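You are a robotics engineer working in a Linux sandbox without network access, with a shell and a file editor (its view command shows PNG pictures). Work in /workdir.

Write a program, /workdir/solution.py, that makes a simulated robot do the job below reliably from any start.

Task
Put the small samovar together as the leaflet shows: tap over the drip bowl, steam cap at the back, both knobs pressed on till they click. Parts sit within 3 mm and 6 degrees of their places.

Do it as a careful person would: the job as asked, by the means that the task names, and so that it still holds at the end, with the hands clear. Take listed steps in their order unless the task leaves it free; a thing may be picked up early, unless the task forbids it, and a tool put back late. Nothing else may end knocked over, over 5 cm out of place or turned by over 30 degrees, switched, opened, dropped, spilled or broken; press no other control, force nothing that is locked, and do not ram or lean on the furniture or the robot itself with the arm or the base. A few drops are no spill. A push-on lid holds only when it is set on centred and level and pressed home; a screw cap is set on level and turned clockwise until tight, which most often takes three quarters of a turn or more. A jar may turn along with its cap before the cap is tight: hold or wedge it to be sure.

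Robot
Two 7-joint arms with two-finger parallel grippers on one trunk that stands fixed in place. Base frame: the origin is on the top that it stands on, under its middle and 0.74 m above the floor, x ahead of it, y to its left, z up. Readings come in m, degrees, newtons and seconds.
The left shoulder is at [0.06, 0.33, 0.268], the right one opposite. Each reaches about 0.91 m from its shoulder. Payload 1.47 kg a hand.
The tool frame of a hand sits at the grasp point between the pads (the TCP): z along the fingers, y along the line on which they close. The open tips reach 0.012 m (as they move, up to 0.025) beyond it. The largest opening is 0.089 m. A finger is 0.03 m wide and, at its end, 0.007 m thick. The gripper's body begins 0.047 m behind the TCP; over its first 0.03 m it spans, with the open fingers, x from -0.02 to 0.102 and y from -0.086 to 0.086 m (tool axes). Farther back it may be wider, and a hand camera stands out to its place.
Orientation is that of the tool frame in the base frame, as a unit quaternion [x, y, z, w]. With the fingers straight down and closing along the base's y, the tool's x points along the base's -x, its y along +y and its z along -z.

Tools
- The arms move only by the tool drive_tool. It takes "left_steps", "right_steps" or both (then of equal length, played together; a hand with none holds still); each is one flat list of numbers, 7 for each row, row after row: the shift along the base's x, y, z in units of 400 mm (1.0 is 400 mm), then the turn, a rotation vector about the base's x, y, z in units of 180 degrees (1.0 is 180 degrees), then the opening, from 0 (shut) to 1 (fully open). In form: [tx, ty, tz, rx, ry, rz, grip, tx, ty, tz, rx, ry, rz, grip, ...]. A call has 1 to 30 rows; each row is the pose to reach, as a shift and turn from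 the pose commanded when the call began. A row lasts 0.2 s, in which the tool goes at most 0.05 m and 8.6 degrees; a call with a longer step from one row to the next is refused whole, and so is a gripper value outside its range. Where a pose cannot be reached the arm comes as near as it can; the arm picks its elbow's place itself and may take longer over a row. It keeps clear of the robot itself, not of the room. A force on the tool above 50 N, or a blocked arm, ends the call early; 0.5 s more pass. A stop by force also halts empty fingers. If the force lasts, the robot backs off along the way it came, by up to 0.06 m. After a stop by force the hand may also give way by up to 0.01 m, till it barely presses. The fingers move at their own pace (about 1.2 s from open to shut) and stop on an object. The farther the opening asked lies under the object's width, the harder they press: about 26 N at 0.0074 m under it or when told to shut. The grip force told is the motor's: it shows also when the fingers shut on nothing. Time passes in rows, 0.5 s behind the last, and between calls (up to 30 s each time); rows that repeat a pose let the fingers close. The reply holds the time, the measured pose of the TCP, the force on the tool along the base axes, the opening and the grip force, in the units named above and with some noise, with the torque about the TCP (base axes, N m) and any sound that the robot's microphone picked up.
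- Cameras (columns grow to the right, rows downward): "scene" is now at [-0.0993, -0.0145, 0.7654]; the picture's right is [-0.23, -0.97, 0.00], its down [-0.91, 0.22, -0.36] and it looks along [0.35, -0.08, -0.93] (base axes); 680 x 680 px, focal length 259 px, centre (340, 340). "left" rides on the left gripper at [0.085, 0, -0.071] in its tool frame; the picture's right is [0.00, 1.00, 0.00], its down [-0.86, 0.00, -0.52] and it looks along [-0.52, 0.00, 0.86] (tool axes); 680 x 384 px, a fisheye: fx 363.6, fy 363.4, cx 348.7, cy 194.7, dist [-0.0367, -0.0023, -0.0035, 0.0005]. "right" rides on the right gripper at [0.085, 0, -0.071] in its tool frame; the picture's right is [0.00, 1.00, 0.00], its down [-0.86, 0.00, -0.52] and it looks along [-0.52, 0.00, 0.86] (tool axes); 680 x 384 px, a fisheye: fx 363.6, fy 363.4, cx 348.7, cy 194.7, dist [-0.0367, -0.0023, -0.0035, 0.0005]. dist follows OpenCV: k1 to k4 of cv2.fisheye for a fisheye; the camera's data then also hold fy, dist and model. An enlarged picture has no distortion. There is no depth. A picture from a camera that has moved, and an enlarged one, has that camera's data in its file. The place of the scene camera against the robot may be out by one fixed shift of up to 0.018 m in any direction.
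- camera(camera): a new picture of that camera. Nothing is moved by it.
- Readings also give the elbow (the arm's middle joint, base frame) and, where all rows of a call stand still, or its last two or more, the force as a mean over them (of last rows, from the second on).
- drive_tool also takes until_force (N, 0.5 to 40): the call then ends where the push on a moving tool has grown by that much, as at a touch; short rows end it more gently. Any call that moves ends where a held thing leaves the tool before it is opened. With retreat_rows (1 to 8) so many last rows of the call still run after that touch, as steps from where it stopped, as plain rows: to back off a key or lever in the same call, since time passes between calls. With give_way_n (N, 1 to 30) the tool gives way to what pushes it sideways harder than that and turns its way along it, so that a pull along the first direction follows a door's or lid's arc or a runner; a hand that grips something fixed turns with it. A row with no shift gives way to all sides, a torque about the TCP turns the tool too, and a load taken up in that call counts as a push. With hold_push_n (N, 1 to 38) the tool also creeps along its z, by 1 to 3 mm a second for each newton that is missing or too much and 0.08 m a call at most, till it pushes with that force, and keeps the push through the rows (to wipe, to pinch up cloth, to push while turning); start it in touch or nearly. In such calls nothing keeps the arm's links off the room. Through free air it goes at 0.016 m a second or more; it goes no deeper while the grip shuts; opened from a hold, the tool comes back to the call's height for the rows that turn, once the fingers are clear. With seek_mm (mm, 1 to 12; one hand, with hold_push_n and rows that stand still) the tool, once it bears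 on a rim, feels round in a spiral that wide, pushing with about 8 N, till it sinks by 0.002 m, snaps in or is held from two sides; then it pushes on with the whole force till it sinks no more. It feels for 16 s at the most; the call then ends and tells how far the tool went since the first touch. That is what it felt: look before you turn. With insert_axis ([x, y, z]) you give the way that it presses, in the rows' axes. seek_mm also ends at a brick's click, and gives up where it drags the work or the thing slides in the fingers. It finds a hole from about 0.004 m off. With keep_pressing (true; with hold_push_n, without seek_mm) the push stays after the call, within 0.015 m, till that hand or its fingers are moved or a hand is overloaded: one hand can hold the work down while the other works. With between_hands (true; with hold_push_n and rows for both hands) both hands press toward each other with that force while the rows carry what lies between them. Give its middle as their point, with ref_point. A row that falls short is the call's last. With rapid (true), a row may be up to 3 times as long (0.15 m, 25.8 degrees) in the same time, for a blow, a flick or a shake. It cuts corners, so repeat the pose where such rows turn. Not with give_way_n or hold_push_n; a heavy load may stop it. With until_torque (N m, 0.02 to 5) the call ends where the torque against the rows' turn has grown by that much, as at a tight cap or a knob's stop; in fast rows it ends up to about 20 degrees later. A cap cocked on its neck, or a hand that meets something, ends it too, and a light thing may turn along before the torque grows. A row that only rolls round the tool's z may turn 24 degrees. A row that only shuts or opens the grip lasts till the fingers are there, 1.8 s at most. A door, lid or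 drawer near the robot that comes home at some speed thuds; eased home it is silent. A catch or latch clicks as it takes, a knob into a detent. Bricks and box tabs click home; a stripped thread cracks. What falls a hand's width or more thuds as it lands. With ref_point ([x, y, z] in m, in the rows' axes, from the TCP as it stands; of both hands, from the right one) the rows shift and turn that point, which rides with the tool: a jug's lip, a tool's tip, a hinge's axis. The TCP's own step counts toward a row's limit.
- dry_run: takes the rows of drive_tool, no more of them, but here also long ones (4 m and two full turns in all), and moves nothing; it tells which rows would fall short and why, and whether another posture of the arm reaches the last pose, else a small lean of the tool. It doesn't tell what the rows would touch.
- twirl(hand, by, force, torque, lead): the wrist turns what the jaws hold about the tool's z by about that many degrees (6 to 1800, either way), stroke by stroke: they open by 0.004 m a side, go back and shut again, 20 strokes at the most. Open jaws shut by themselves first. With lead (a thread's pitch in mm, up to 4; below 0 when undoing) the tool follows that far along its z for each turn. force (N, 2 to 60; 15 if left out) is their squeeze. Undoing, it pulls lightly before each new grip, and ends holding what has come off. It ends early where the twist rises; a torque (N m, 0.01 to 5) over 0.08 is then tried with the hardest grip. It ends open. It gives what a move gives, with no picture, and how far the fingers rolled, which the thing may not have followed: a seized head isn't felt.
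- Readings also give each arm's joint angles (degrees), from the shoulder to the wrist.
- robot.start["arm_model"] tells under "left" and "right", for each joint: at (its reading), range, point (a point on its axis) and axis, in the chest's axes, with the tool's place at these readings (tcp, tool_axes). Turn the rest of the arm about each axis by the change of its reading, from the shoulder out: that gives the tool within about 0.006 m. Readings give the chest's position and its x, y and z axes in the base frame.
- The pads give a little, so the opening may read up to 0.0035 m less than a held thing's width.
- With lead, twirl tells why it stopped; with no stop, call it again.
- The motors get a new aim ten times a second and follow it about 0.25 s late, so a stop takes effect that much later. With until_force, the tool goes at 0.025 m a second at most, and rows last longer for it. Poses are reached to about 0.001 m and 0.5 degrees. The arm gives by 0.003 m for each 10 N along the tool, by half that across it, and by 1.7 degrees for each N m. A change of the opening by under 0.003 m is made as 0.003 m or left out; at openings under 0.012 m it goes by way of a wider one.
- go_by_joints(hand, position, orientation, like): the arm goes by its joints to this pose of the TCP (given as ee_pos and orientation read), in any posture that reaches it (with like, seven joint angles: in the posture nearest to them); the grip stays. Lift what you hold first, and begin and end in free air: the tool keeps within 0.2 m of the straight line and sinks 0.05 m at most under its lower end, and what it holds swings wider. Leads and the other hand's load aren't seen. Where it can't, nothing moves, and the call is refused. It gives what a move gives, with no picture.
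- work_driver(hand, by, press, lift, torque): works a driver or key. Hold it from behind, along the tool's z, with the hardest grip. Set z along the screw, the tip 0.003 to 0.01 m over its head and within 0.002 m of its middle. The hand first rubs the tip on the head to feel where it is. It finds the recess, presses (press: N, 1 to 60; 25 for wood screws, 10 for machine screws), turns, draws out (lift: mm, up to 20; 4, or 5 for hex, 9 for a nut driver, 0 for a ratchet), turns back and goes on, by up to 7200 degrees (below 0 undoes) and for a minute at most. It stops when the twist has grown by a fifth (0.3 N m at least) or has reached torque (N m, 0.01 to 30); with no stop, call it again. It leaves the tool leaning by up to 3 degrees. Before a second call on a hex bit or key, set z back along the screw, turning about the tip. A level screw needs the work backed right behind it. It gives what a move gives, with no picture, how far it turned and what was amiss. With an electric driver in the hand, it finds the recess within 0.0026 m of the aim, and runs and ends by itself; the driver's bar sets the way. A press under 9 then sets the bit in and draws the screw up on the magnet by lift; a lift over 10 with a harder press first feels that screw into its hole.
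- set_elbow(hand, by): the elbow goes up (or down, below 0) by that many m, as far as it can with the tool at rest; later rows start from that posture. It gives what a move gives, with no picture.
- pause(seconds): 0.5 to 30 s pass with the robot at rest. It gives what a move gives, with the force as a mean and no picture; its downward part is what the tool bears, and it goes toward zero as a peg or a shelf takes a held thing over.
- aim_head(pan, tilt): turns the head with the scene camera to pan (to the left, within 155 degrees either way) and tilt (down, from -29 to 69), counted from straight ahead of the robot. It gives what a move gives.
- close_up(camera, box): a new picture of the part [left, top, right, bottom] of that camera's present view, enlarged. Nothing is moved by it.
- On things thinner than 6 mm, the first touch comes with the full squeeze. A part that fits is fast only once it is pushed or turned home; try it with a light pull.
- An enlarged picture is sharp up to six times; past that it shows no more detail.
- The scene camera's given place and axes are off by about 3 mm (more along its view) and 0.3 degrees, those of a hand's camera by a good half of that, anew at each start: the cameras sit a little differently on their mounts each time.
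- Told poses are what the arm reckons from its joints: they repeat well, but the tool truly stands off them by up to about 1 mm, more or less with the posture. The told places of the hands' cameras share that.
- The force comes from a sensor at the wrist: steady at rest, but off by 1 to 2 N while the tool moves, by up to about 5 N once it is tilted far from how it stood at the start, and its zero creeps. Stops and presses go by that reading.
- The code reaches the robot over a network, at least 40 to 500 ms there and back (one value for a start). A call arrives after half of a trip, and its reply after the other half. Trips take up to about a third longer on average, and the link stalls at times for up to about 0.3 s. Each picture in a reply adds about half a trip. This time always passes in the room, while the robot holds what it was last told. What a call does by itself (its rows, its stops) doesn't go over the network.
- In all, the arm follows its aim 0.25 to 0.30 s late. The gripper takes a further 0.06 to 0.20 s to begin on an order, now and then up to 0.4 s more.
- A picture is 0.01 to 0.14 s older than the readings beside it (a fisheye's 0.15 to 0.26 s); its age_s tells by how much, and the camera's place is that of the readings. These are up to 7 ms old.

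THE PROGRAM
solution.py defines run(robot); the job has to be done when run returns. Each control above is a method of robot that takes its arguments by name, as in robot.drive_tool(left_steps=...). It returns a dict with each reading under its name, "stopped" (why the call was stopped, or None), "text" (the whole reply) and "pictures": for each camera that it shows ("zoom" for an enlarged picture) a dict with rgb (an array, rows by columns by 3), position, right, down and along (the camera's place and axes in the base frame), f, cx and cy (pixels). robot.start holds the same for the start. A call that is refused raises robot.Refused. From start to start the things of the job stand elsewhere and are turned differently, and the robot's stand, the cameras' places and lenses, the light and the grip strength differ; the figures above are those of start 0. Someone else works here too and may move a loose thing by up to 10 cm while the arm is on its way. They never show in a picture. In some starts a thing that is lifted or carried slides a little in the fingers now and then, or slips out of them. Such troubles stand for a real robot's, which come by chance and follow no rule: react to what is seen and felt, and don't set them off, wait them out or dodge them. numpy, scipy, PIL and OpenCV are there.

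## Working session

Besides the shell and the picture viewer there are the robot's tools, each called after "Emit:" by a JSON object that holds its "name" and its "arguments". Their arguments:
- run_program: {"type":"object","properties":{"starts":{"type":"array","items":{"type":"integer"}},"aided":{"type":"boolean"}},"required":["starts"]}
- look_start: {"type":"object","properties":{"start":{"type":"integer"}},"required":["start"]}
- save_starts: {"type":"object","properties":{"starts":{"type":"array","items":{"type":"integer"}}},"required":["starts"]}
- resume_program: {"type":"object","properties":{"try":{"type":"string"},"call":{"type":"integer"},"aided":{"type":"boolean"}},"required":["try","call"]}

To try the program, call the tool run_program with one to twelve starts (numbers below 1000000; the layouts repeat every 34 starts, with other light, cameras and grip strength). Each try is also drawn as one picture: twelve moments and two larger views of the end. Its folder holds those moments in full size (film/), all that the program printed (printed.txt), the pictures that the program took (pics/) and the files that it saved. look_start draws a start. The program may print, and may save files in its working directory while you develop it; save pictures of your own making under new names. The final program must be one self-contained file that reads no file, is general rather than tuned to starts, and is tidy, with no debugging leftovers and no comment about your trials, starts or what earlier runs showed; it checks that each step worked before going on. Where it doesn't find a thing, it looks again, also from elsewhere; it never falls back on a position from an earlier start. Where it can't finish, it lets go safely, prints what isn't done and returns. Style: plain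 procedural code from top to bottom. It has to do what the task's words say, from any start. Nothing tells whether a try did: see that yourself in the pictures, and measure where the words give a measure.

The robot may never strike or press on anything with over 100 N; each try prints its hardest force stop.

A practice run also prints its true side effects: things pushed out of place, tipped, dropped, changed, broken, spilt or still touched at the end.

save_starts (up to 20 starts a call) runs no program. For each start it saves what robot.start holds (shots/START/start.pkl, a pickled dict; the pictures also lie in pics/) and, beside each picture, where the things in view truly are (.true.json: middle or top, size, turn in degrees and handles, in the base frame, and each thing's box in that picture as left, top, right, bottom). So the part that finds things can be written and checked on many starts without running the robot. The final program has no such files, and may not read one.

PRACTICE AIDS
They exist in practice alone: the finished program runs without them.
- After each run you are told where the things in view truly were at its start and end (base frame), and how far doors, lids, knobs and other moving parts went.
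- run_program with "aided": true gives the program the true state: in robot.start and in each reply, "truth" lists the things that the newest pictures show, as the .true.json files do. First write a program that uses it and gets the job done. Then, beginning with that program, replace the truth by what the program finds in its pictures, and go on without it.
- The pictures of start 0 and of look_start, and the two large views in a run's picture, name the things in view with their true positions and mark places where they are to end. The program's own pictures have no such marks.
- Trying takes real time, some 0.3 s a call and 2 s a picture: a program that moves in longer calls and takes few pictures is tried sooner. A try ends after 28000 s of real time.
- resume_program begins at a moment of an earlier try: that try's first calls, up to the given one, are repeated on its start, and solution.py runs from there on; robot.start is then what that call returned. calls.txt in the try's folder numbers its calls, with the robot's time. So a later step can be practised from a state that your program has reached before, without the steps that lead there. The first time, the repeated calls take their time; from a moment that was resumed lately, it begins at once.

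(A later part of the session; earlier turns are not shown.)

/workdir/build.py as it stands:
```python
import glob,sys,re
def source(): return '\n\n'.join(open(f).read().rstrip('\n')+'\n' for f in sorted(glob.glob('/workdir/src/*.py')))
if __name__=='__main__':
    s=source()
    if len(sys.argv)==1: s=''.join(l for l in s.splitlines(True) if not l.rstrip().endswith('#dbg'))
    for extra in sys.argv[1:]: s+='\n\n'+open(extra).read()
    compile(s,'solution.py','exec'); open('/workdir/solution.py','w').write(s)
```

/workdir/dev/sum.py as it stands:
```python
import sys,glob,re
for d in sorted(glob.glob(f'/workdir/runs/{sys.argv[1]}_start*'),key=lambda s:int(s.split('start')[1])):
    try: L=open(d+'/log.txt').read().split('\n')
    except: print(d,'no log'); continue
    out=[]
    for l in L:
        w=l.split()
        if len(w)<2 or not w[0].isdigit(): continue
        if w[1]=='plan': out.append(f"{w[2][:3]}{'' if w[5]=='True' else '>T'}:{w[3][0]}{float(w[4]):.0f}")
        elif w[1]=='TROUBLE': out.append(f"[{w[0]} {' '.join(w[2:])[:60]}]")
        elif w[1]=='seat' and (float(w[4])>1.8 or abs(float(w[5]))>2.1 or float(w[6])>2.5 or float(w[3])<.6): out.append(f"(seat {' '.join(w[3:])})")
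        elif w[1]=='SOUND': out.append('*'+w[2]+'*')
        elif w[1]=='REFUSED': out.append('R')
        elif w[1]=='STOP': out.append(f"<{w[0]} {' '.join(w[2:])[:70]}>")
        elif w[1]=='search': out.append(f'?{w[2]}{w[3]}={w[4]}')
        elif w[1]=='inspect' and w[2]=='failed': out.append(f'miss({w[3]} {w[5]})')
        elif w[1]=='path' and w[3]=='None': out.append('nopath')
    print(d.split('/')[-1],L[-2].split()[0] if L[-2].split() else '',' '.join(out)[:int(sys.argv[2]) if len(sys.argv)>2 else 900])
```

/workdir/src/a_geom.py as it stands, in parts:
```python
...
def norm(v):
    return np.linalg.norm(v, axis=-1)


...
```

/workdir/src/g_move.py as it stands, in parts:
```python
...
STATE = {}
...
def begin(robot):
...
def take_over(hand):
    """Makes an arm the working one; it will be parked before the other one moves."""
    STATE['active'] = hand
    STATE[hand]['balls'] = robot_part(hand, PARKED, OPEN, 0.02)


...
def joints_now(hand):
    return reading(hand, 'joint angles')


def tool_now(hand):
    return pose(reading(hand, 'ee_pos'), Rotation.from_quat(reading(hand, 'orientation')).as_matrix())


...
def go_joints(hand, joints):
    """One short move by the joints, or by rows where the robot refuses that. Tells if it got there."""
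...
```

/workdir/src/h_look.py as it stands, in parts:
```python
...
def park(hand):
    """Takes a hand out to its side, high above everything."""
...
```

Emit:
{"name": "run_program", "arguments": {"starts": [37,42,43,44,45,46,47,48,49,50,51,52]}}

```text
start 37: the program ran to its end; ended at 1182 s after 864 calls; force stops 0; side effects: none; picture: runs/038_start37/film.png
truly, at the start (base frame, m): samovar foot middle [0.338, -0.234, 0.03], turned -71.0 degrees; samovar tank middle [0.433, 0.179, 0.089], turned -170.0 degrees; drip bowl middle [0.247, 0.241, 0.021], turned -38.0 degrees; fire grate middle [0.258, 0.099, 0.026], turned 51.0 degrees; tap plug middle [0.256, -0.526, 0.036], turned 87.0 degrees; samovar cover middle [0.463, -0.511, 0.024], turned -159.0 degrees; steam cap middle [0.202, -0.534, 0.021], turned 124.0 degrees; samovar crown middle [0.207, -0.411, 0.026], turned 29.0 degrees; flue damper middle [0.305, -0.631, 0.029], turned -100.0 degrees; cover knob middle [0.322, -0.397, 0.013], turned 124.0 degrees; cover knob middle [0.217, -0.48, 0.018], turned 129.0 degrees; samovar tank board middle [0.355, 0.093, 0.011], turned -94.0 degrees; samovar leaflet middle [0.628, -0.215, 0.133], turned -90.0 degrees
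truly, at the end (base frame, m): samovar foot middle [0.338, -0.234, 0.03], turned -71.0 degrees; samovar tank middle [0.343, -0.232, 0.128], turned -72.0 degrees; drip bowl middle [0.275, -0.257, 0.022], turned 63.0 degrees; fire grate middle [0.366, -0.225, 0.053], turned -4.0 degrees; tap plug middle [0.286, -0.251, 0.109], turned -72.0 degrees; samovar cover middle [0.367, -0.225, 0.168], turned -71.0 degrees; steam cap middle [0.408, -0.211, 0.177], turned -23.0 degrees; samovar crown middle [0.366, -0.225, 0.202], turned -117.0 degrees; flue damper middle [0.366, -0.225, 0.22], turned -138.0 degrees; cover knob middle [0.381, -0.265, 0.178], turned -41.0 degrees; cover knob middle [0.353, -0.184, 0.178], turned 63.0 degrees
the grate may have been moved
the samovar is put together

start 42: the program ran to its end; ended at 1197 s after 771 calls; force stops 0; side effects: none; picture: runs/038_start42/film.png
truly, at the start (base frame, m): samovar foot middle [0.239, -0.205, 0.03], turned -1.0 degrees; samovar tank middle [0.349, 0.172, 0.089], turned 127.0 degrees; drip bowl middle [0.137, 0.236, 0.021], turned 100.0 degrees; fire grate middle [0.136, 0.085, 0.026], turned 66.0 degrees; tap plug middle [0.237, -0.575, 0.036], turned -150.0 degrees; samovar cover middle [0.302, -0.401, 0.024], turned 10.0 degrees; steam cap middle [0.324, -0.613, 0.021], turned 81.0 degrees; samovar crown middle [0.127, -0.507, 0.029], turned 47.0 degrees; flue damper middle [0.422, -0.557, 0.025], turned -117.0 degrees; cover knob middle [0.185, -0.42, 0.019], turned 101.0 degrees; cover knob middle [0.248, -0.534, 0.019], turned -162.0 degrees; samovar leaflet middle [0.528, -0.225, 0.133], turned -91.0 degrees; samovar tank board middle [0.26, 0.095, 0.011], turned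 -90.0 degrees; samovar parts board middle [0.26, -0.524, 0.015], turned -90.0 degrees
truly, at the end (base frame, m): samovar foot middle [0.239, -0.205, 0.03], turned -1.0 degrees; samovar tank middle [0.239, -0.199, 0.128], turned -2.0 degrees; drip bowl middle [0.237, -0.272, 0.022], turned -95.0 degrees; tap plug middle [0.237, -0.259, 0.109], turned 178.0 degrees; samovar cover middle [0.239, -0.175, 0.168], turned -2.0 degrees; steam cap middle [0.241, -0.132, 0.177], turned -175.0 degrees; samovar crown middle [0.24, -0.174, 0.202], turned -88.0 degrees; flue damper middle [0.24, -0.175, 0.22], turned -75.0 degrees; cover knob middle [0.282, -0.176, 0.178], turned 130.0 degrees; cover knob middle [0.196, -0.173, 0.178], turned -168.0 degrees; samovar parts board middle [0.26, -0.524, 0.015], turned -90.0 degrees
the samovar is put together

start 43: the program ran to its end; ended at 1394 s after 769 calls; force stops 0; side effects: none; picture: runs/038_start43/film.png
truly, at the start (base frame, m): samovar foot middle [0.239, -0.202, 0.03], turned -9.0 degrees; samovar tank middle [0.389, 0.261, 0.089], turned 135.0 degrees; drip bowl middle [0.215, 0.252, 0.024], turned 38.0 degrees; fire grate middle [0.151, 0.13, 0.023], turned 64.0 degrees; tap plug middle [0.257, -0.556, 0.036], turned -70.0 degrees; samovar cover middle [0.457, -0.491, 0.024], turned -150.0 degrees; steam cap middle [0.216, -0.534, 0.021], turned -148.0 degrees; samovar crown middle [0.144, -0.584, 0.026], turned -131.0 degrees; flue damper middle [0.283, -0.494, 0.029], turned 12.0 degrees; cover knob middle [0.258, -0.377, 0.019], turned 157.0 degrees; cover knob middle [0.28, -0.415, 0.019], turned 117.0 degrees; samovar leaflet middle [0.578, -0.165, 0.133], turned -90.0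 degrees; samovar tank board middle [0.313, 0.127, 0.011], turned -91.0 degrees; samovar parts board middle [0.31, -0.475, 0.015], turned -90.0 degrees
truly, at the end (base frame, m): samovar foot middle [0.239, -0.202, 0.03], turned -9.0 degrees; samovar tank middle [0.239, -0.198, 0.128], turned -9.0 degrees; drip bowl middle [0.229, -0.269, 0.022], turned 118.0 degrees; tap plug middle [0.23, -0.257, 0.109], turned -8.0 degrees; samovar cover middle [0.243, -0.173, 0.168], turned -8.0 degrees; steam cap middle [0.25, -0.131, 0.177], turned -157.0 degrees; samovar crown middle [0.243, -0.173, 0.202], turned -64.0 degrees; flue damper middle [0.244, -0.174, 0.22], turned 93.0 degrees; cover knob middle [0.2, -0.167, 0.178], turned 146.0 degrees
the samovar is put together

start 44: the program ran to its end; ended at 850 s after 642 calls; force stops 0; side effects: sam key on the floor; picture: runs/038_start44/film.png
truly, at the start (base frame, m): samovar foot middle [0.219, 0.132, 0.03], turned -27.0 degrees; samovar tank middle [0.461, 0.48, 0.089], turned 33.0 degrees; drip bowl middle [0.272, 0.442, 0.024], turned 9.0 degrees; fire grate middle [0.175, 0.347, 0.026], turned -170.0 degrees; tap plug middle [0.211, -0.29, 0.036], turned -143.0 degrees; samovar cover middle [0.459, -0.191, 0.024], turned 98.0 degrees; steam cap middle [0.133, -0.268, 0.009], turned -11.0 degrees; samovar crown middle [0.193, -0.055, 0.029], turned -66.0 degrees; flue damper middle [0.147, -0.199, 0.025], turned 104.0 degrees; cover knob middle [0.256, -0.178, 0.019], turned -58.0 degrees; cover knob middle [0.297, -0.202, 0.019], turned 63.0 degrees; samovar leaflet middle [0.578, 0.135, 0.133], turned -90.0 degrees; samovar parts board middle [0.31, -0.175, 0.015], turned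 -90.0 degrees
truly, at the end (base frame, m): samovar foot middle [0.219, 0.132, 0.03], turned -27.0 degrees; samovar tank middle [0.223, 0.137, 0.128], turned -27.0 degrees; drip bowl middle [0.189, 0.072, 0.022], turned -62.0 degrees; tap plug middle [0.13, -1.491, -0.729], turned 77.0 degrees; samovar cover middle [0.459, -0.191, 0.024], turned 98.0 degrees; steam cap middle [0.133, -0.268, 0.009], turned -11.0 degrees; samovar crown middle [0.193, -0.055, 0.029], turned -66.0 degrees; flue damper middle [0.147, -0.2, 0.025], turned 104.0 degrees; cover knob middle [0.257, -0.177, 0.018], turned 12.0 degrees; cover knob middle [0.295, -0.201, 0.019], turned 141.0 degrees
the knob may have been moved
the plug slipped out
the plug is nowhere to be seen
the plug is nowhere to be seen
the plug is nowhere to be seen
the plug can't be put in its place
not done: plug, cover, cap, knob, knob, crown, damper

start 45: the program ran to its end; ended at 1344 s after 918 calls; force stops 0; side effects: none; picture: runs/038_start45/film.png
truly, at the start (base frame, m): samovar foot middle [0.268, 0.117, 0.03], turned -66.0 degrees; samovar tank middle [0.445, 0.51, 0.089], turned -117.0 degrees; drip bowl middle [0.258, 0.482, 0.024], turned 169.0 degrees; fire grate middle [0.224, 0.326, 0.026], turned 142.0 degrees; tap plug middle [0.486, -0.33, 0.027], turned 60.0 degrees; samovar cover middle [0.421, -0.172, 0.024], turned 13.0 degrees; steam cap middle [0.221, -0.376, 0.009], turned 178.0 degrees; samovar crown middle [0.216, -0.136, 0.029], turned 6.0 degrees; flue damper middle [0.374, -0.322, 0.029], turned -165.0 degrees; cover knob middle [0.31, -0.167, 0.019], turned 120.0 degrees; cover knob middle [0.255, -0.268, 0.019], turned -153.0 degrees; samovar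 leaflet middle [0.608, 0.045, 0.133], turned -90.0 degrees; samovar parts board middle [0.33, -0.235, 0.015], turned -93.0 degrees
truly, at the end (base frame, m): samovar foot middle [0.268, 0.117, 0.03], turned -66.0 degrees; samovar tank middle [0.274, 0.119, 0.128], turned -66.0 degrees; drip bowl middle [0.207, 0.089, 0.022], turned 133.0 degrees; tap plug middle [0.219, 0.095, 0.109], turned -66.0 degrees; samovar cover middle [0.296, 0.129, 0.168], turned -65.0 degrees; steam cap middle [0.335, 0.147, 0.177], turned 158.0 degrees; samovar crown middle [0.296, 0.129, 0.202], turned -45.0 degrees; flue damper middle [0.295, 0.129, 0.22], turned 159.0 degrees; cover knob middle [0.314, 0.09, 0.178], turned -2.0 degrees; cover knob middle [0.278, 0.168, 0.178], turned 52.0 degrees
the tank slipped out
the tank has shifted in the fingers
the samovar is put together

start 46: the program ran to its end; ended at 711 s after 552 calls; force stops 0; side effects: sam key on the floor; picture: runs/038_start46/film.png
truly, at the start (base frame, m): samovar foot middle [0.377, -0.226, 0.03], turned -10.0 degrees; samovar tank middle [0.384, 0.141, 0.089], turned 22.0 degrees; drip bowl middle [0.24, 0.138, 0.024], turned -172.0 degrees; fire grate middle [0.2, -0.003, 0.025], turned -135.0 degrees; tap plug middle [0.419, -0.613, 0.036], turned -86.0 degrees; samovar cover middle [0.435, -0.421, 0.024], turned -98.0 degrees; steam cap middle [0.248, -0.634, 0.021], turned -50.0 degrees; samovar crown middle [0.249, -0.512, 0.029], turned -55.0 degrees; flue damper middle [0.343, -0.521, 0.029], turned -178.0 degrees; cover knob middle [0.17, -0.383, 0.009], turned 63.0 degrees; cover knob middle [0.333, -0.465, 0.019], turned 57.0 degrees; samovar leaflet middle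 [0.628, -0.215, 0.133], turned -90.0 degrees; samovar tank board middle [0.349, 0.093, 0.011], turned -85.0 degrees
truly, at the end (base frame, m): samovar foot middle [0.377, -0.226, 0.03], turned -10.0 degrees; samovar tank middle [0.378, -0.221, 0.128], turned -10.0 degrees; drip bowl middle [0.365, -0.291, 0.022], turned 73.0 degrees; tap plug middle [-0.116, -1.014, -0.733], turned 3.0 degrees; samovar cover middle [0.435, -0.421, 0.024], turned -98.0 degrees; steam cap middle [0.248, -0.634, 0.021], turned -50.0 degrees; samovar crown middle [0.249, -0.512, 0.029], turned -55.0 degrees; flue damper middle [0.343, -0.521, 0.029], turned -178.0 degrees; cover knob middle [0.17, -0.383, 0.009], turned 63.0 degrees; cover knob middle [0.331, -0.464, 0.019], turned 135.0 degrees
the plug slipped out
the plug is nowhere to be seen
the plug is nowhere to be seen
the plug is nowhere to be seen
the plug can't be put in its place
not done: plug, cover, cap, knob, knob, crown, damper

start 47: the program ran to its end; ended at 1546 s after 1008 calls; force stops 0; side effects: none; picture: runs/038_start47/film.png
truly, at the start (base frame, m): samovar foot middle [0.355, -0.207, 0.03], turned 73.0 degrees; samovar tank middle [0.38, 0.163, 0.089], turned 2.0 degrees; drip bowl middle [0.195, 0.211, 0.02], turned -178.0 degrees; fire grate middle [0.221, 0.074, 0.026], turned -9.0 degrees; tap plug middle [0.323, -0.665, 0.027], turned -10.0 degrees; samovar cover middle [0.291, -0.384, 0.022], turned 96.0 degrees; steam cap middle [0.382, -0.63, 0.021], turned 45.0 degrees; samovar crown middle [0.24, -0.507, 0.029], turned 33.0 degrees; flue damper middle [0.231, -0.646, 0.029], turned -48.0 degrees; cover knob middle [0.196, -0.419, 0.012], turned 162.0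 degrees; cover knob middle [0.323, -0.549, 0.019], turned -50.0 degrees; samovar leaflet middle [0.631, -0.194, 0.133], turned -92.0 degrees; samovar tank board middle [0.333, 0.07, 0.011], turned -101.0 degrees
truly, at the end (base frame, m): samovar foot middle [0.355, -0.207, 0.03], turned 73.0 degrees; samovar tank middle [0.351, -0.205, 0.128], turned 74.0 degrees; drip bowl middle [0.42, -0.226, 0.022], turned 87.0 degrees; tap plug middle [0.409, -0.222, 0.109], turned -107.0 degrees; samovar cover middle [0.328, -0.197, 0.168], turned 73.0 degrees; steam cap middle [0.287, -0.185, 0.177], turned -47.0 degrees; samovar crown middle [0.328, -0.197, 0.202], turned 62.0 degrees; flue damper middle [0.328, -0.197, 0.22], turned -80.0 degrees; cover knob middle [0.34, -0.156, 0.178], turned -119.0 degrees; cover knob middle [0.316, -0.238, 0.178], turned -84.0 degrees
the grate may have been moved
the knob slipped out
the damper slipped out
the samovar is put together

start 48: the program ran to its end; ended at 1235 s after 906 calls; force stops 0; side effects: none; picture: runs/038_start48/film.png
truly, at the start (base frame, m): samovar foot middle [0.311, 0.175, 0.03], turned 164.0 degrees; samovar tank middle [0.416, 0.54, 0.089], turned 149.0 degrees; drip bowl middle [0.149, 0.477, 0.024], turned -91.0 degrees; fire grate middle [0.149, 0.56, 0.026], turned -88.0 degrees; tap plug middle [0.255, -0.295, 0.036], turned -113.0 degrees; samovar cover middle [0.443, -0.184, 0.024], turned -89.0 degrees; steam cap middle [0.238, -0.195, 0.021], turned -120.0 degrees; samovar crown middle [0.165, -0.048, 0.026], turned -151.0 degrees; flue damper middle [0.155, -0.241, 0.029], turned -59.0 degrees; cover knob middle [0.236, -0.059, 0.019], turned -166.0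 degrees; cover knob middle [0.249, -0.115, 0.019], turned -71.0 degrees; samovar leaflet middle [0.576, 0.144, 0.133], turned -89.0 degrees; samovar parts board middle [0.299, -0.182, 0.015], turned -95.0 degrees; samovar tank board middle [0.296, 0.456, 0.011], turned -87.0 degrees
truly, at the end (base frame, m): samovar foot middle [0.311, 0.175, 0.03], turned 164.0 degrees; samovar tank middle [0.31, 0.169, 0.128], turned 164.0 degrees; drip bowl middle [0.33, 0.238, 0.022], turned 148.0 degrees; tap plug middle [0.326, 0.227, 0.109], turned -16.0 degrees; samovar cover middle [0.303, 0.146, 0.168], turned 165.0 degrees; steam cap middle [0.292, 0.104, 0.177], turned -76.0 degrees; samovar crown middle [0.304, 0.146, 0.202], turned -151.0 degrees; flue damper middle [0.304, 0.147, 0.22], turned -15.0 degrees; cover knob middle [0.261, 0.157, 0.178], turned -154.0 degrees; cover knob middle [0.344, 0.135, 0.178], turned 28.0 degrees
the tank slipped out
the knob slipped out
the samovar is put together

start 49: the program ran to its end; ended at 1248 s after 814 calls; force stops 0; side effects: none; picture: runs/038_start49/film.png
truly, at the start (base frame, m): samovar foot middle [0.382, 0.057, 0.03], turned -32.0 degrees; samovar tank middle [0.374, 0.348, 0.089], turned 88.0 degrees; fire grate middle [0.233, 0.431, 0.026], turned -19.0 degrees; tap plug middle [0.295, -0.263, 0.036], turned 69.0 degrees; samovar cover middle [0.415, -0.198, 0.024], turned 110.0 degrees; steam cap middle [0.368, -0.332, 0.021], turned 17.0 degrees; samovar crown middle [0.205, -0.186, 0.029], turned 65.0 degrees; flue damper middle [0.227, -0.362, 0.024], turned -28.0 degrees; cover knob middle [0.272, -0.162, 0.019], turned -33.0 degrees; cover knob middle [0.283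, -0.219, 0.019], turned -87.0 degrees; samovar leaflet middle [0.622, 0.066, 0.133], turned -89.0 degrees; samovar parts board middle [0.349, -0.217, 0.015], turned -90.0 degrees; samovar tank board middle [0.342, 0.381, 0.011], turned -90.0 degrees
truly, at the end (base frame, m): samovar foot middle [0.383, 0.057, 0.03], turned -32.0 degrees; samovar tank middle [0.386, 0.061, 0.128], turned -32.0 degrees; drip bowl middle [0.347, 0.0, 0.022], turned -168.0 degrees; tap plug middle [0.355, 0.011, 0.109], turned 148.0 degrees; samovar cover middle [0.4, 0.082, 0.168], turned -31.0 degrees; steam cap middle [0.422, 0.119, 0.177], turned -17.0 degrees; samovar crown middle [0.4, 0.082, 0.202], turned 108.0 degrees; flue damper middle [0.399, 0.082, 0.22], turned 0.0 degrees; cover knob middle [0.437, 0.06, 0.178], turned -37.0 degrees; cover knob middle [0.363, 0.104, 0.178], turned 142.0 degrees
the grate slipped out
the samovar is put together

start 50: the program ran to its end; ended at 1578 s after 992 calls; force stops 0; side effects: none; picture: runs/038_start50/film.png
truly, at the start (base frame, m): samovar foot middle [0.235, 0.05, 0.03], turned 3.0 degrees; samovar tank middle [0.345, 0.318, 0.09], turned -92.0 degrees; drip bowl middle [0.258, 0.462, 0.021], turned -34.0 degrees; fire grate middle [0.169, 0.238, 0.026], turned 82.0 degrees; tap plug middle [0.375, -0.336, 0.036], turned -139.0 degrees; samovar cover middle [0.383, -0.23, 0.024], turned -90.0 degrees; steam cap middle [0.201, -0.396, 0.021], turned 14.0 degrees; samovar crown middle [0.173, -0.221, 0.029], turned 81.0 degrees; flue damper middle [0.461, -0.333, 0.029], turned -171.0 degrees; cover knob middle [0.278, -0.185, 0.022], turned -90.0 degrees; cover knob middle [0.246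, -0.227, 0.019], turned 96.0 degrees; samovar leaflet middle [0.578, 0.035, 0.133], turned -90.0 degrees; samovar parts board middle [0.313, -0.275, 0.015], turned -90.0 degrees; samovar tank board middle [0.304, 0.319, 0.011], turned -92.0 degrees
truly, at the end (base frame, m): samovar foot middle [0.235, 0.05, 0.03], turned 3.0 degrees; samovar tank middle [0.234, 0.055, 0.128], turned 3.0 degrees; drip bowl middle [0.238, -0.017, 0.022], turned -76.0 degrees; tap plug middle [0.237, -0.005, 0.109], turned -178.0 degrees; samovar cover middle [0.232, 0.079, 0.168], turned 3.0 degrees; steam cap middle [0.23, 0.122, 0.177], turned -87.0 degrees; samovar crown middle [0.232, 0.079, 0.202], turned -86.0 degrees; flue damper middle [0.231, 0.079, 0.22], turned -108.0 degrees; cover knob middle [0.189, 0.077, 0.178], turned -163.0 degrees; cover knob middle [0.275, 0.081, 0.178], turned -7.0 degrees
the crown slipped out
the crown slipped out
the left arm finds no way
the crown slipped out
the samovar is put together

start 51: the program ran to its end; ended at 1251 s after 800 calls; force stops 0; side effects: none; picture: runs/038_start51/film.png
truly, at the start (base frame, m): samovar foot middle [0.239, -0.168, 0.03], turned 8.0 degrees; samovar tank middle [0.328, 0.22, 0.089], turned 151.0 degrees; drip bowl middle [0.104, 0.169, 0.024], turned 41.0 degrees; fire grate middle [0.244, 0.002, 0.026], turned -163.0 degrees; tap plug middle [0.466, -0.517, 0.007], turned 68.0 degrees; samovar cover middle [0.33, -0.48, 0.024], turned -90.0 degrees; steam cap middle [0.357, -0.593, 0.021], turned 113.0 degrees; samovar crown middle [0.136, -0.609, 0.029], turned -129.0 degrees; flue damper middle [0.255, -0.648, 0.029], turned 180.0 degrees; cover knob middle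 [0.272, -0.355, 0.009], turned -169.0 degrees; cover knob middle [0.216, -0.556, 0.019], turned -9.0 degrees; samovar leaflet middle [0.528, -0.215, 0.133], turned -90.0 degrees; samovar tank board middle [0.247, 0.107, 0.011], turned -87.0 degrees; samovar parts board middle [0.26, -0.525, 0.015], turned -90.0 degrees
truly, at the end (base frame, m): samovar foot middle [0.239, -0.168, 0.03], turned 8.0 degrees; samovar tank middle [0.238, -0.163, 0.128], turned 8.0 degrees; drip bowl middle [0.247, -0.234, 0.022], turned 137.0 degrees; tap plug middle [0.247, -0.222, 0.109], turned -172.0 degrees; samovar cover middle [0.235, -0.138, 0.168], turned 7.0 degrees; steam cap middle [0.23, -0.095, 0.177], turned 121.0 degrees; samovar crown middle [0.235, -0.138, 0.202], turned -17.0 degrees; flue damper middle [0.236, -0.139, 0.22], turned -144.0 degrees; cover knob middle [0.278, -0.133, 0.178], turned -143.0 degrees; cover knob middle [0.193, -0.143, 0.178], turned -98.0 degrees; samovar parts board middle [0.26, -0.525, 0.015], turned -90.0 degrees
the samovar is put together

start 52: the program ran to its end; ended at 1222 s after 774 calls; force stops 0; side effects: none; picture: runs/038_start52/film.png
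truly, at the start (base frame, m): samovar foot middle [0.385, -0.179, 0.03], turned 159.0 degrees; samovar tank middle [0.597, 0.121, 0.066], turned 158.0 degrees; drip bowl middle [0.216, 0.133, 0.024], turned -100.0 degrees; fire grate middle [0.301, 0.188, 0.026], turned 96.0 degrees; tap plug middle [0.424, -0.362, 0.007], turned 152.0 degrees; samovar cover middle [0.415, -0.536, 0.024], turned -179.0 degrees; steam cap middle [0.316, -0.57, 0.021], turned -43.0 degrees; samovar crown middle [0.194, -0.46, 0.026], turned 40.0 degrees; flue damper middle [0.23, -0.659, 0.024], turned 48.0 degrees; cover knob middle [0.299, -0.369, 0.013], turned 79.0 degrees; cover knob middle [0.276, -0.504, 0.018], turned 107.0 degrees; samovar tank board middle [0.36, 0.095, 0.011], turned -90.0 degrees; samovar parts board middle [0.349, -0.524, 0.015], turned -97.0 degrees; samovar leaflet middle [0.634, -0.255, 0.133], turned -91.0 degrees
truly, at the end (base frame, m): samovar foot middle [0.385, -0.179, 0.03], turned 160.0 degrees; samovar tank middle [0.384, -0.184, 0.128], turned 160.0 degrees; drip bowl middle [0.409, -0.115, 0.022], turned -16.0 degrees; tap plug middle [0.404, -0.128, 0.109], turned 160.0 degrees; samovar cover middle [0.376, -0.205, 0.168], turned 160.0 degrees; steam cap middle [0.362, -0.246, 0.177], turned 42.0 degrees; samovar crown middle [0.376, -0.205, 0.202], turned -101.0 degrees; flue damper middle [0.377, -0.206, 0.22], turned 119.0 degrees; cover knob middle [0.335, -0.191, 0.178], turned 150.0 degrees; cover knob middle [0.416, -0.22, 0.178], turned 11.0 degrees
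the samovar is put together
```

```bash
cd /workdir && python dev/sum.py 038 700; for s in 44 46; do grep -B7 -A1 "plug slipped" runs/038_start$s/log.txt | cut -c1-140; done
```

```text
038_start37 1174 gra:r1 ?grate0=0.88 [158 the grate may have been moved] gra:r0 bow:l2 tan:r1 plu>T:r1 plu:r4 cov:r0 cap:r1 kno>T:r11 kno>T:r8 kno:r0 *snap* kno>T:r9 kno:r1 *snap* cro:r3 dam:r0
038_start42 1190 gra:l1 bow>T:r4 bow:r3 R R tan:l1 plu:r4 cov:r1 cap:r1 kno>T:r8 kno:l0 *snap* kno>T:r8 kno>T:r7 kno:l1 *snap* cro:r2 R R R dam:r1
038_start43 1384 gra:r2 bow:l3 tan:l0 plu:r4 cov:r0 cap:r1 kno>T:r8 kno>T:r6 kno:r0 *snap* kno>T:r9 kno>T:r5 kno:l1 *snap* (seat 0.70 0.39 2.62 1.38 0) cro:r1 dam:r1
038_start44 843 gra>T:l4 gra:r1 bow:l1 tan:l0 plu>T:r3 plu:r3 ?knob0=0.84 [433 the knob may have been moved] plu:r4 *thud,* [474 the plug slipped out] miss(plug 0) ?plug0=0.24 ?plug1=0.50 ?plug2=0.49 [595 the plug is nowhere to be seen] miss(plug 0) ?plug0=0.24 ?plug1=0.40 ?plug2=0.51 [713 the plug is nowhere to be seen] miss(plug 0) ?plug0=0.23 ?plug1=0.43 ?plug2=0.49 [843 the plug is nowhere to be seen]
038_start45 1334 gra:l2 R bow:l1 tan:l0 [270 the tank slipped out] miss(tank 0) ?tank0=0.86 tan>T:l13 [355 the tank has shifted in the fingers] tan>T:l2 tan:l0 plu:r3 cov:r0 cap>T:r10 cap:r1 kno>T:r9 kno:l0 *snap* kno>T:r8 kno>T:l5 kno:r1 *snap* cro:r1 dam:r0 (seat 0.77 0.90 2.50 1.88 1.00)
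038_start46 704 gra:r1 bow:r0 tan:r1 plu:r3 *thud,* *thud* [345 the plug slipped out] miss(plug 0) ?plug0=0.29 ?plug1=0.39 ?plug2=0.33 [460 the plug is nowhere to be seen] miss(plug 0) ?plug0=0.27 ?plug1=0.40 ?plug2=0.36 [578 the plug is nowhere to be seen] miss(plug 0) ?plug0=0.27 ?plug1=0.42 ?plug2=0.46 [704 the plug is nowhere to be seen]
038_start47 1538 gra:r0 ?grate0=0.89 [168 the grate may have been moved] gra:r0 bow:r2 tan:l1 plu:r3 cov:r1 [606 not seated] cov:r0 cap:r1 kno>T:r10 R R *thud* [807 the knob slipped out] miss(knob 0) ?knob0=0.84 kno>T:r5 kno:r0 *snap* kno>T:r8 kno:r0 *snap* cro:r1 dam:r1 [1260 the damper slipped out] miss(damper 0) ?damper0=0.84 dam>T:r8 dam:r0
038_start48 1228 gra:l1 bow:l2 tan:l0 <246 stopped in row 7 (left hand): the held thing left the tool; the comman> [248 the tank slipped out] tan:l0 plu:l4 cov:r0 cap:l1 kno>T:l8 kno:r1 *snap* kno>T:r8 [790 the knob slipped out] miss(knob 0) ?knob0=0.81 kno>T:r11 kno>T:r6 kno:r0 *snap* cro:r1 dam:l2
038_start49 1240 gra:l2 [150 the grate slipped out] gra:l2 bow:l1 tan:l0 plu:r4 cov:r1 cap:r1 kno>T:r8 kno:l1 *snap* kno>T:r7 kno:l1 *snap* cro:l1 dam:r2
038_start50 1567 gra>T:l3 gra:l1 bow:l1 tan:l0 plu:r3 cov:r0 cap>T:r3 R R cap:r1 kno>T:r8 kno:r0 *snap* kno:l0 *snap* cro:l2 <1036 stopped in row 6 (left hand): the held thing left the tool; the comman> [1039 the crown slipped out] cro:l2 *thud* [1086 the crown slipped out] miss(crown 0) ?crown0=0.85 cro>T:l9 nopath [1159 the left arm finds no way] cro>T:r11 [1237 the crown slipped out] miss(crown 0) ?crown0=0.82 cro>T:r5 cro:r0 dam:r0
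038_start51 1242 gra:l0 bow:l3 tan:l0 plu>T:r11 plu>T:l11 plu:r4 cov:r1 cap:r2 kno>T:r6 kno:l0 *snap* kno>T:r6 R kno:l0 *snap* cro:r1 dam:r0 (seat 0.72 2.48 0.26 1.88 0)
038_start52 1213 miss(grate 0) ?grate0=0.91 gra:l1 bow:r0 tan>T:l5 tan:r0 plu>T:r10 plu>T:l12 plu:l3 cov:r0 cap:r1 kno:r1 *snap* kno>T:r7 kno:r0 *snap* cro:r3 R dam:r1
433 TROUBLE the knob may have been moved
446 inspect plug 2 0.77 0.72 [0.3331 -0.1005 0.0080 t0.3 y-60.6]
446 plan plug right 3.52 True 0.30 0.34 [0.20 0.08 0.14] 2.22
459 before grasp 0.86 [-0.04 -0.00 -0.03]
463 at grasp [-0.41 0.07 -0.27] 0.40
465 gripped 26.40 26.80 [0.10 0.40 0.20]
471   SOUND thud, thud
474 TROUBLE the plug slipped out
483 inspect failed plug 2 0
321 inspect plug 2 0.87 0.87 [0.4195 -0.6128 0.0087 t0.3 y95.0]
321 plan plug right 2.76 True 0.25 0.13 [0.37 -0.28 0.14] 2.09
333 before grasp 0.82 [0.26 0.18 -0.07]
337 at grasp [-0.23 0.04 0.31] 0.25
338 gripped 26.40 26.80 [-0.10 0.10 0.10]
344   SOUND thud, thud
345   SOUND thud
345 TROUBLE the plug slipped out
355 inspect failed plug 2 0
```

View /workdir/runs/038_start46/film.png

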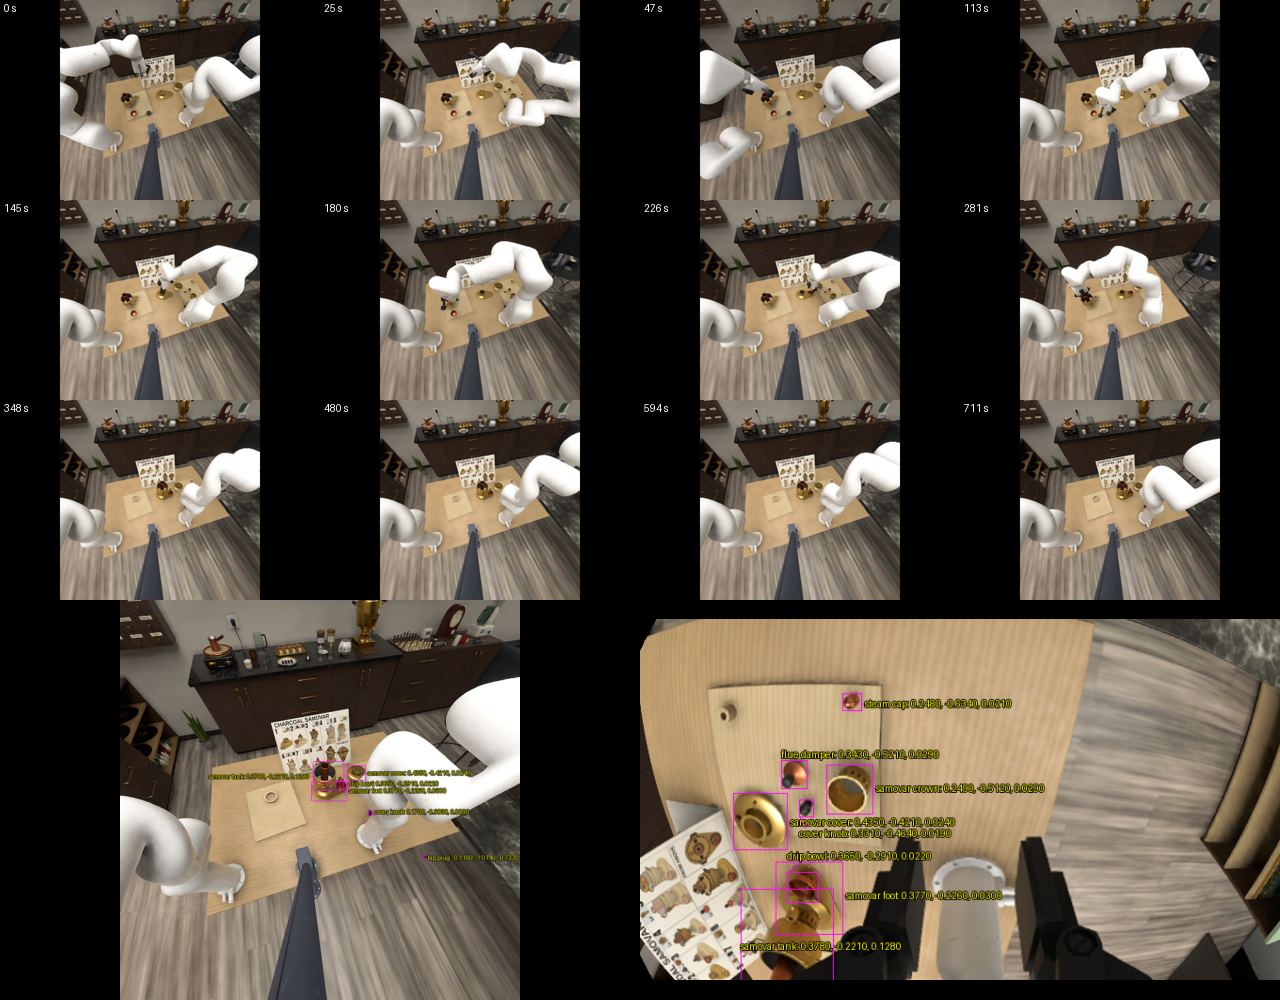

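```bash
cd /workdir && head -3 runs/038_start46/calls.txt | cut -c1-250; grep -E " (33[89]|34[0-6])\.[0-9]" runs/038_start46/calls.txt | cut -c1-250; echo; grep -E " (46[5-9]|47[0-5])\.[0-9]" runs/038_start44/calls.txt | cut -c1-250
```

```text
1 1.4 s go_by_joints
2 2.8 s go_by_joints
3 4.2 s go_by_joints
237 338.5 s drive_tool
238 340.2 s drive_tool
239 342.1 s drive_tool
240 343.6 s go_by_joints
241 345.2 s drive_tool
242 346.6 s drive_tool

326 466.4 s drive_tool
327 467.4 s drive_tool
328 469.8 s go_by_joints
329 471.1 s go_by_joints
330 473.5 s drive_tool
331 474.9 s drive_tool
```

```bash
cd /workdir && cat runs/03[2-8]_start*/log.txt | grep driven | cut -c1-80 | head -20; cat > dev/x_speed.py <<'E'
def run(robot):
    begin(robot)
    for hand in ('right','left'): park(hand)
    take_over('right')
    for j,ds in ((0,(2,4,8,16,32,-62)),(6,(10,20,45,-75))):
      for d in ds:
        q=joints_now('right'); q[j]+=d; t=STATE['reply']['clock']; a=tool_now('right')
        go_joints('right',q); print(j,d,round(STATE['reply']['clock']-t,2),round(norm((tool_now('right')-a)[:3,3]),3),(joints_now('right')-q).round(1))
    print(STATE['reply']['text'][:300])
E
python build.py dev/x_dbg.py dev/x_speed.py
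```

```text
332   driven [-4.85 0.76 4.49 -0.72 -0.46 -0.07 6.91]
294   driven [-2.10 -1.28 2.89 -1.89 -1.14 3.01 14.36]
408   driven [10.50 -1.94 -5.74 -6.38 28 -3.31 -28]
411   driven [-13.65 0.38 13.64 -0.06 3.60 0.33 -2.89]
135   driven [-37 12.47 42 -1.07 -34 5.62 23]
548   driven [1.75 -0.30 -1.69 0.00 0.25 -0.21 -0.74]
167   driven [-51 24 74 -2.28 -33 9.42 22]
175   driven [-13.56 1.74 12.97 -1.17 -3.14 0.71 12.87]
1078   driven [-9.01 1.11 9.57 -1.75 13.33 2.12 -10.92]
960   driven [2.98 -4.97 -2.59 9.79 -1.67 -3.86 -3.01]
269   driven [13.39 0.31 -13.43 -0.07 0.21 0.18 0.07]
159   driven [-3.65 0.85 3.36 -0.52 2.21 1.78 -1.65]
144   driven [23 -7.23 -15.18 -9.92 36 -15.12 -41]
147   driven [-3.25 1.68 3.05 -0.92 6.03 1.89 -4.44]
218   driven [2.24 0.04 -2.18 -0.23 0.80 0.07 -0.71]
222   driven [-4.38 -0.23 4.66 0.29 -3.40 -0.67 2.07]
1159   driven [-3.30 -2.34 4.42 -2.84 -14.50 3.10 11.79]
686   driven [-15.82 0.05 15.91 0.11 -0.86 -0.22 0.75]
285   driven [-7.93 0.14 6.57 3.57 -13.56 2.04 14.53]
288   driven [-1.37 0.27 0.82 -0.10 1.16 0.25 -1.43]
```

Emit:
{"name": "run_program", "arguments": {"starts": [46], "aided": true}}

```text
start 46: the program ran to its end; ended at 28 s after 19 calls; force stops 0; side effects: none; picture: runs/039_start46/film.png
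truly, at the start (base frame, m): samovar foot middle [0.377, -0.226, 0.03], turned -10.0 degrees; samovar tank middle [0.384, 0.141, 0.089], turned 22.0 degrees; drip bowl middle [0.24, 0.138, 0.024], turned -172.0 degrees; fire grate middle [0.2, -0.003, 0.025], turned -135.0 degrees; tap plug middle [0.419, -0.613, 0.036], turned -86.0 degrees; samovar cover middle [0.435, -0.421, 0.024], turned -98.0 degrees; steam cap middle [0.248, -0.634, 0.021], turned -50.0 degrees; samovar crown middle [0.249, -0.512, 0.029], turned -55.0 degrees; flue damper middle [0.343, -0.521, 0.029], turned -178.0 degrees; cover knob middle [0.17, -0.383, 0.009], turned 63.0 degrees; cover knob middle [0.333, -0.465, 0.019], turned 57.0 degrees; samovar leaflet middle [0.628, -0.215, 0.133], turned -90.0 degrees; samovar tank board middle [0.349, 0.093, 0.011], turned -85.0 degrees
truly, at the end (base frame, m): samovar foot middle [0.377, -0.226, 0.03], turned -10.0 degrees; samovar tank middle [0.384, 0.141, 0.089], turned 22.0 degrees; drip bowl middle [0.24, 0.138, 0.024], turned -172.0 degrees; fire grate middle [0.2, -0.003, 0.025], turned -135.0 degrees; tap plug middle [0.419, -0.613, 0.036], turned -86.0 degrees; samovar cover middle [0.435, -0.421, 0.024], turned -98.0 degrees; steam cap middle [0.248, -0.634, 0.021], turned -50.0 degrees; samovar crown middle [0.249, -0.512, 0.029], turned -55.0 degrees; flue damper middle [0.343, -0.521, 0.029], turned -178.0 degrees; cover knob middle [0.17, -0.383, 0.009], turned 63.0 degrees; cover knob middle [0.333, -0.465, 0.019], turned 57.0 degrees
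0 2 0.9 0.011 [ 1.2 -0.1 -0.9  0.1 -0.4  0.   0.3]
0 4 0.9 0.024 [ 0.  -0.1  0.   0.   0.   0.   0.2]
0 8 0.9 0.047 [-0.6  0.1  0.5 -0.2  0.2  0.2 -0.2]
0 16 1.9 0.092 [ 1.1 -0.1 -1.   0.1 -0.5  0.   0.3]
0 32 1.4 0.185 [ 0.3  0.  -0.1  0.  -0.2  0.2  0.3]
0 -62 2.8 0.345 [ 2.6 -0.3 -1.8  0.2 -1.  -0.1  1. ]
6 10 1.0 0.0 [-1.7  0.1  1.3  0.   0.6  0.  -0.8]
6 20 1.1 0.001 [-1.6  0.1  1.2 -0.1  0.5  0.1 -0.3]
6 45 1.7 0.0 [ 1.3  0.1 -1.  -0.1 -0.4  0.2  0.5]
6 -75 2.2 0.0 [ 3.  -0.1 -2.3  0.  -0.9  0.   0.9]
clock: 28.2
left_ee_pos: [0.1014, 0.6643, 0.3597]
left_orientation: [0.749, 0.662, 0.001, 0.001]
left_force: [0.2, -0.2, 0.0]
left_wrist_torque: [0.03, 0.03, 0.0]
left_width: 0.0887
left_gripper_force: 0.0
left_joint angles: [-80.1, -27.0, -2.2, 120.9, -0.8, 86.0, 0.9]
left_elbow: [0.043, 0.245, 0.5
```

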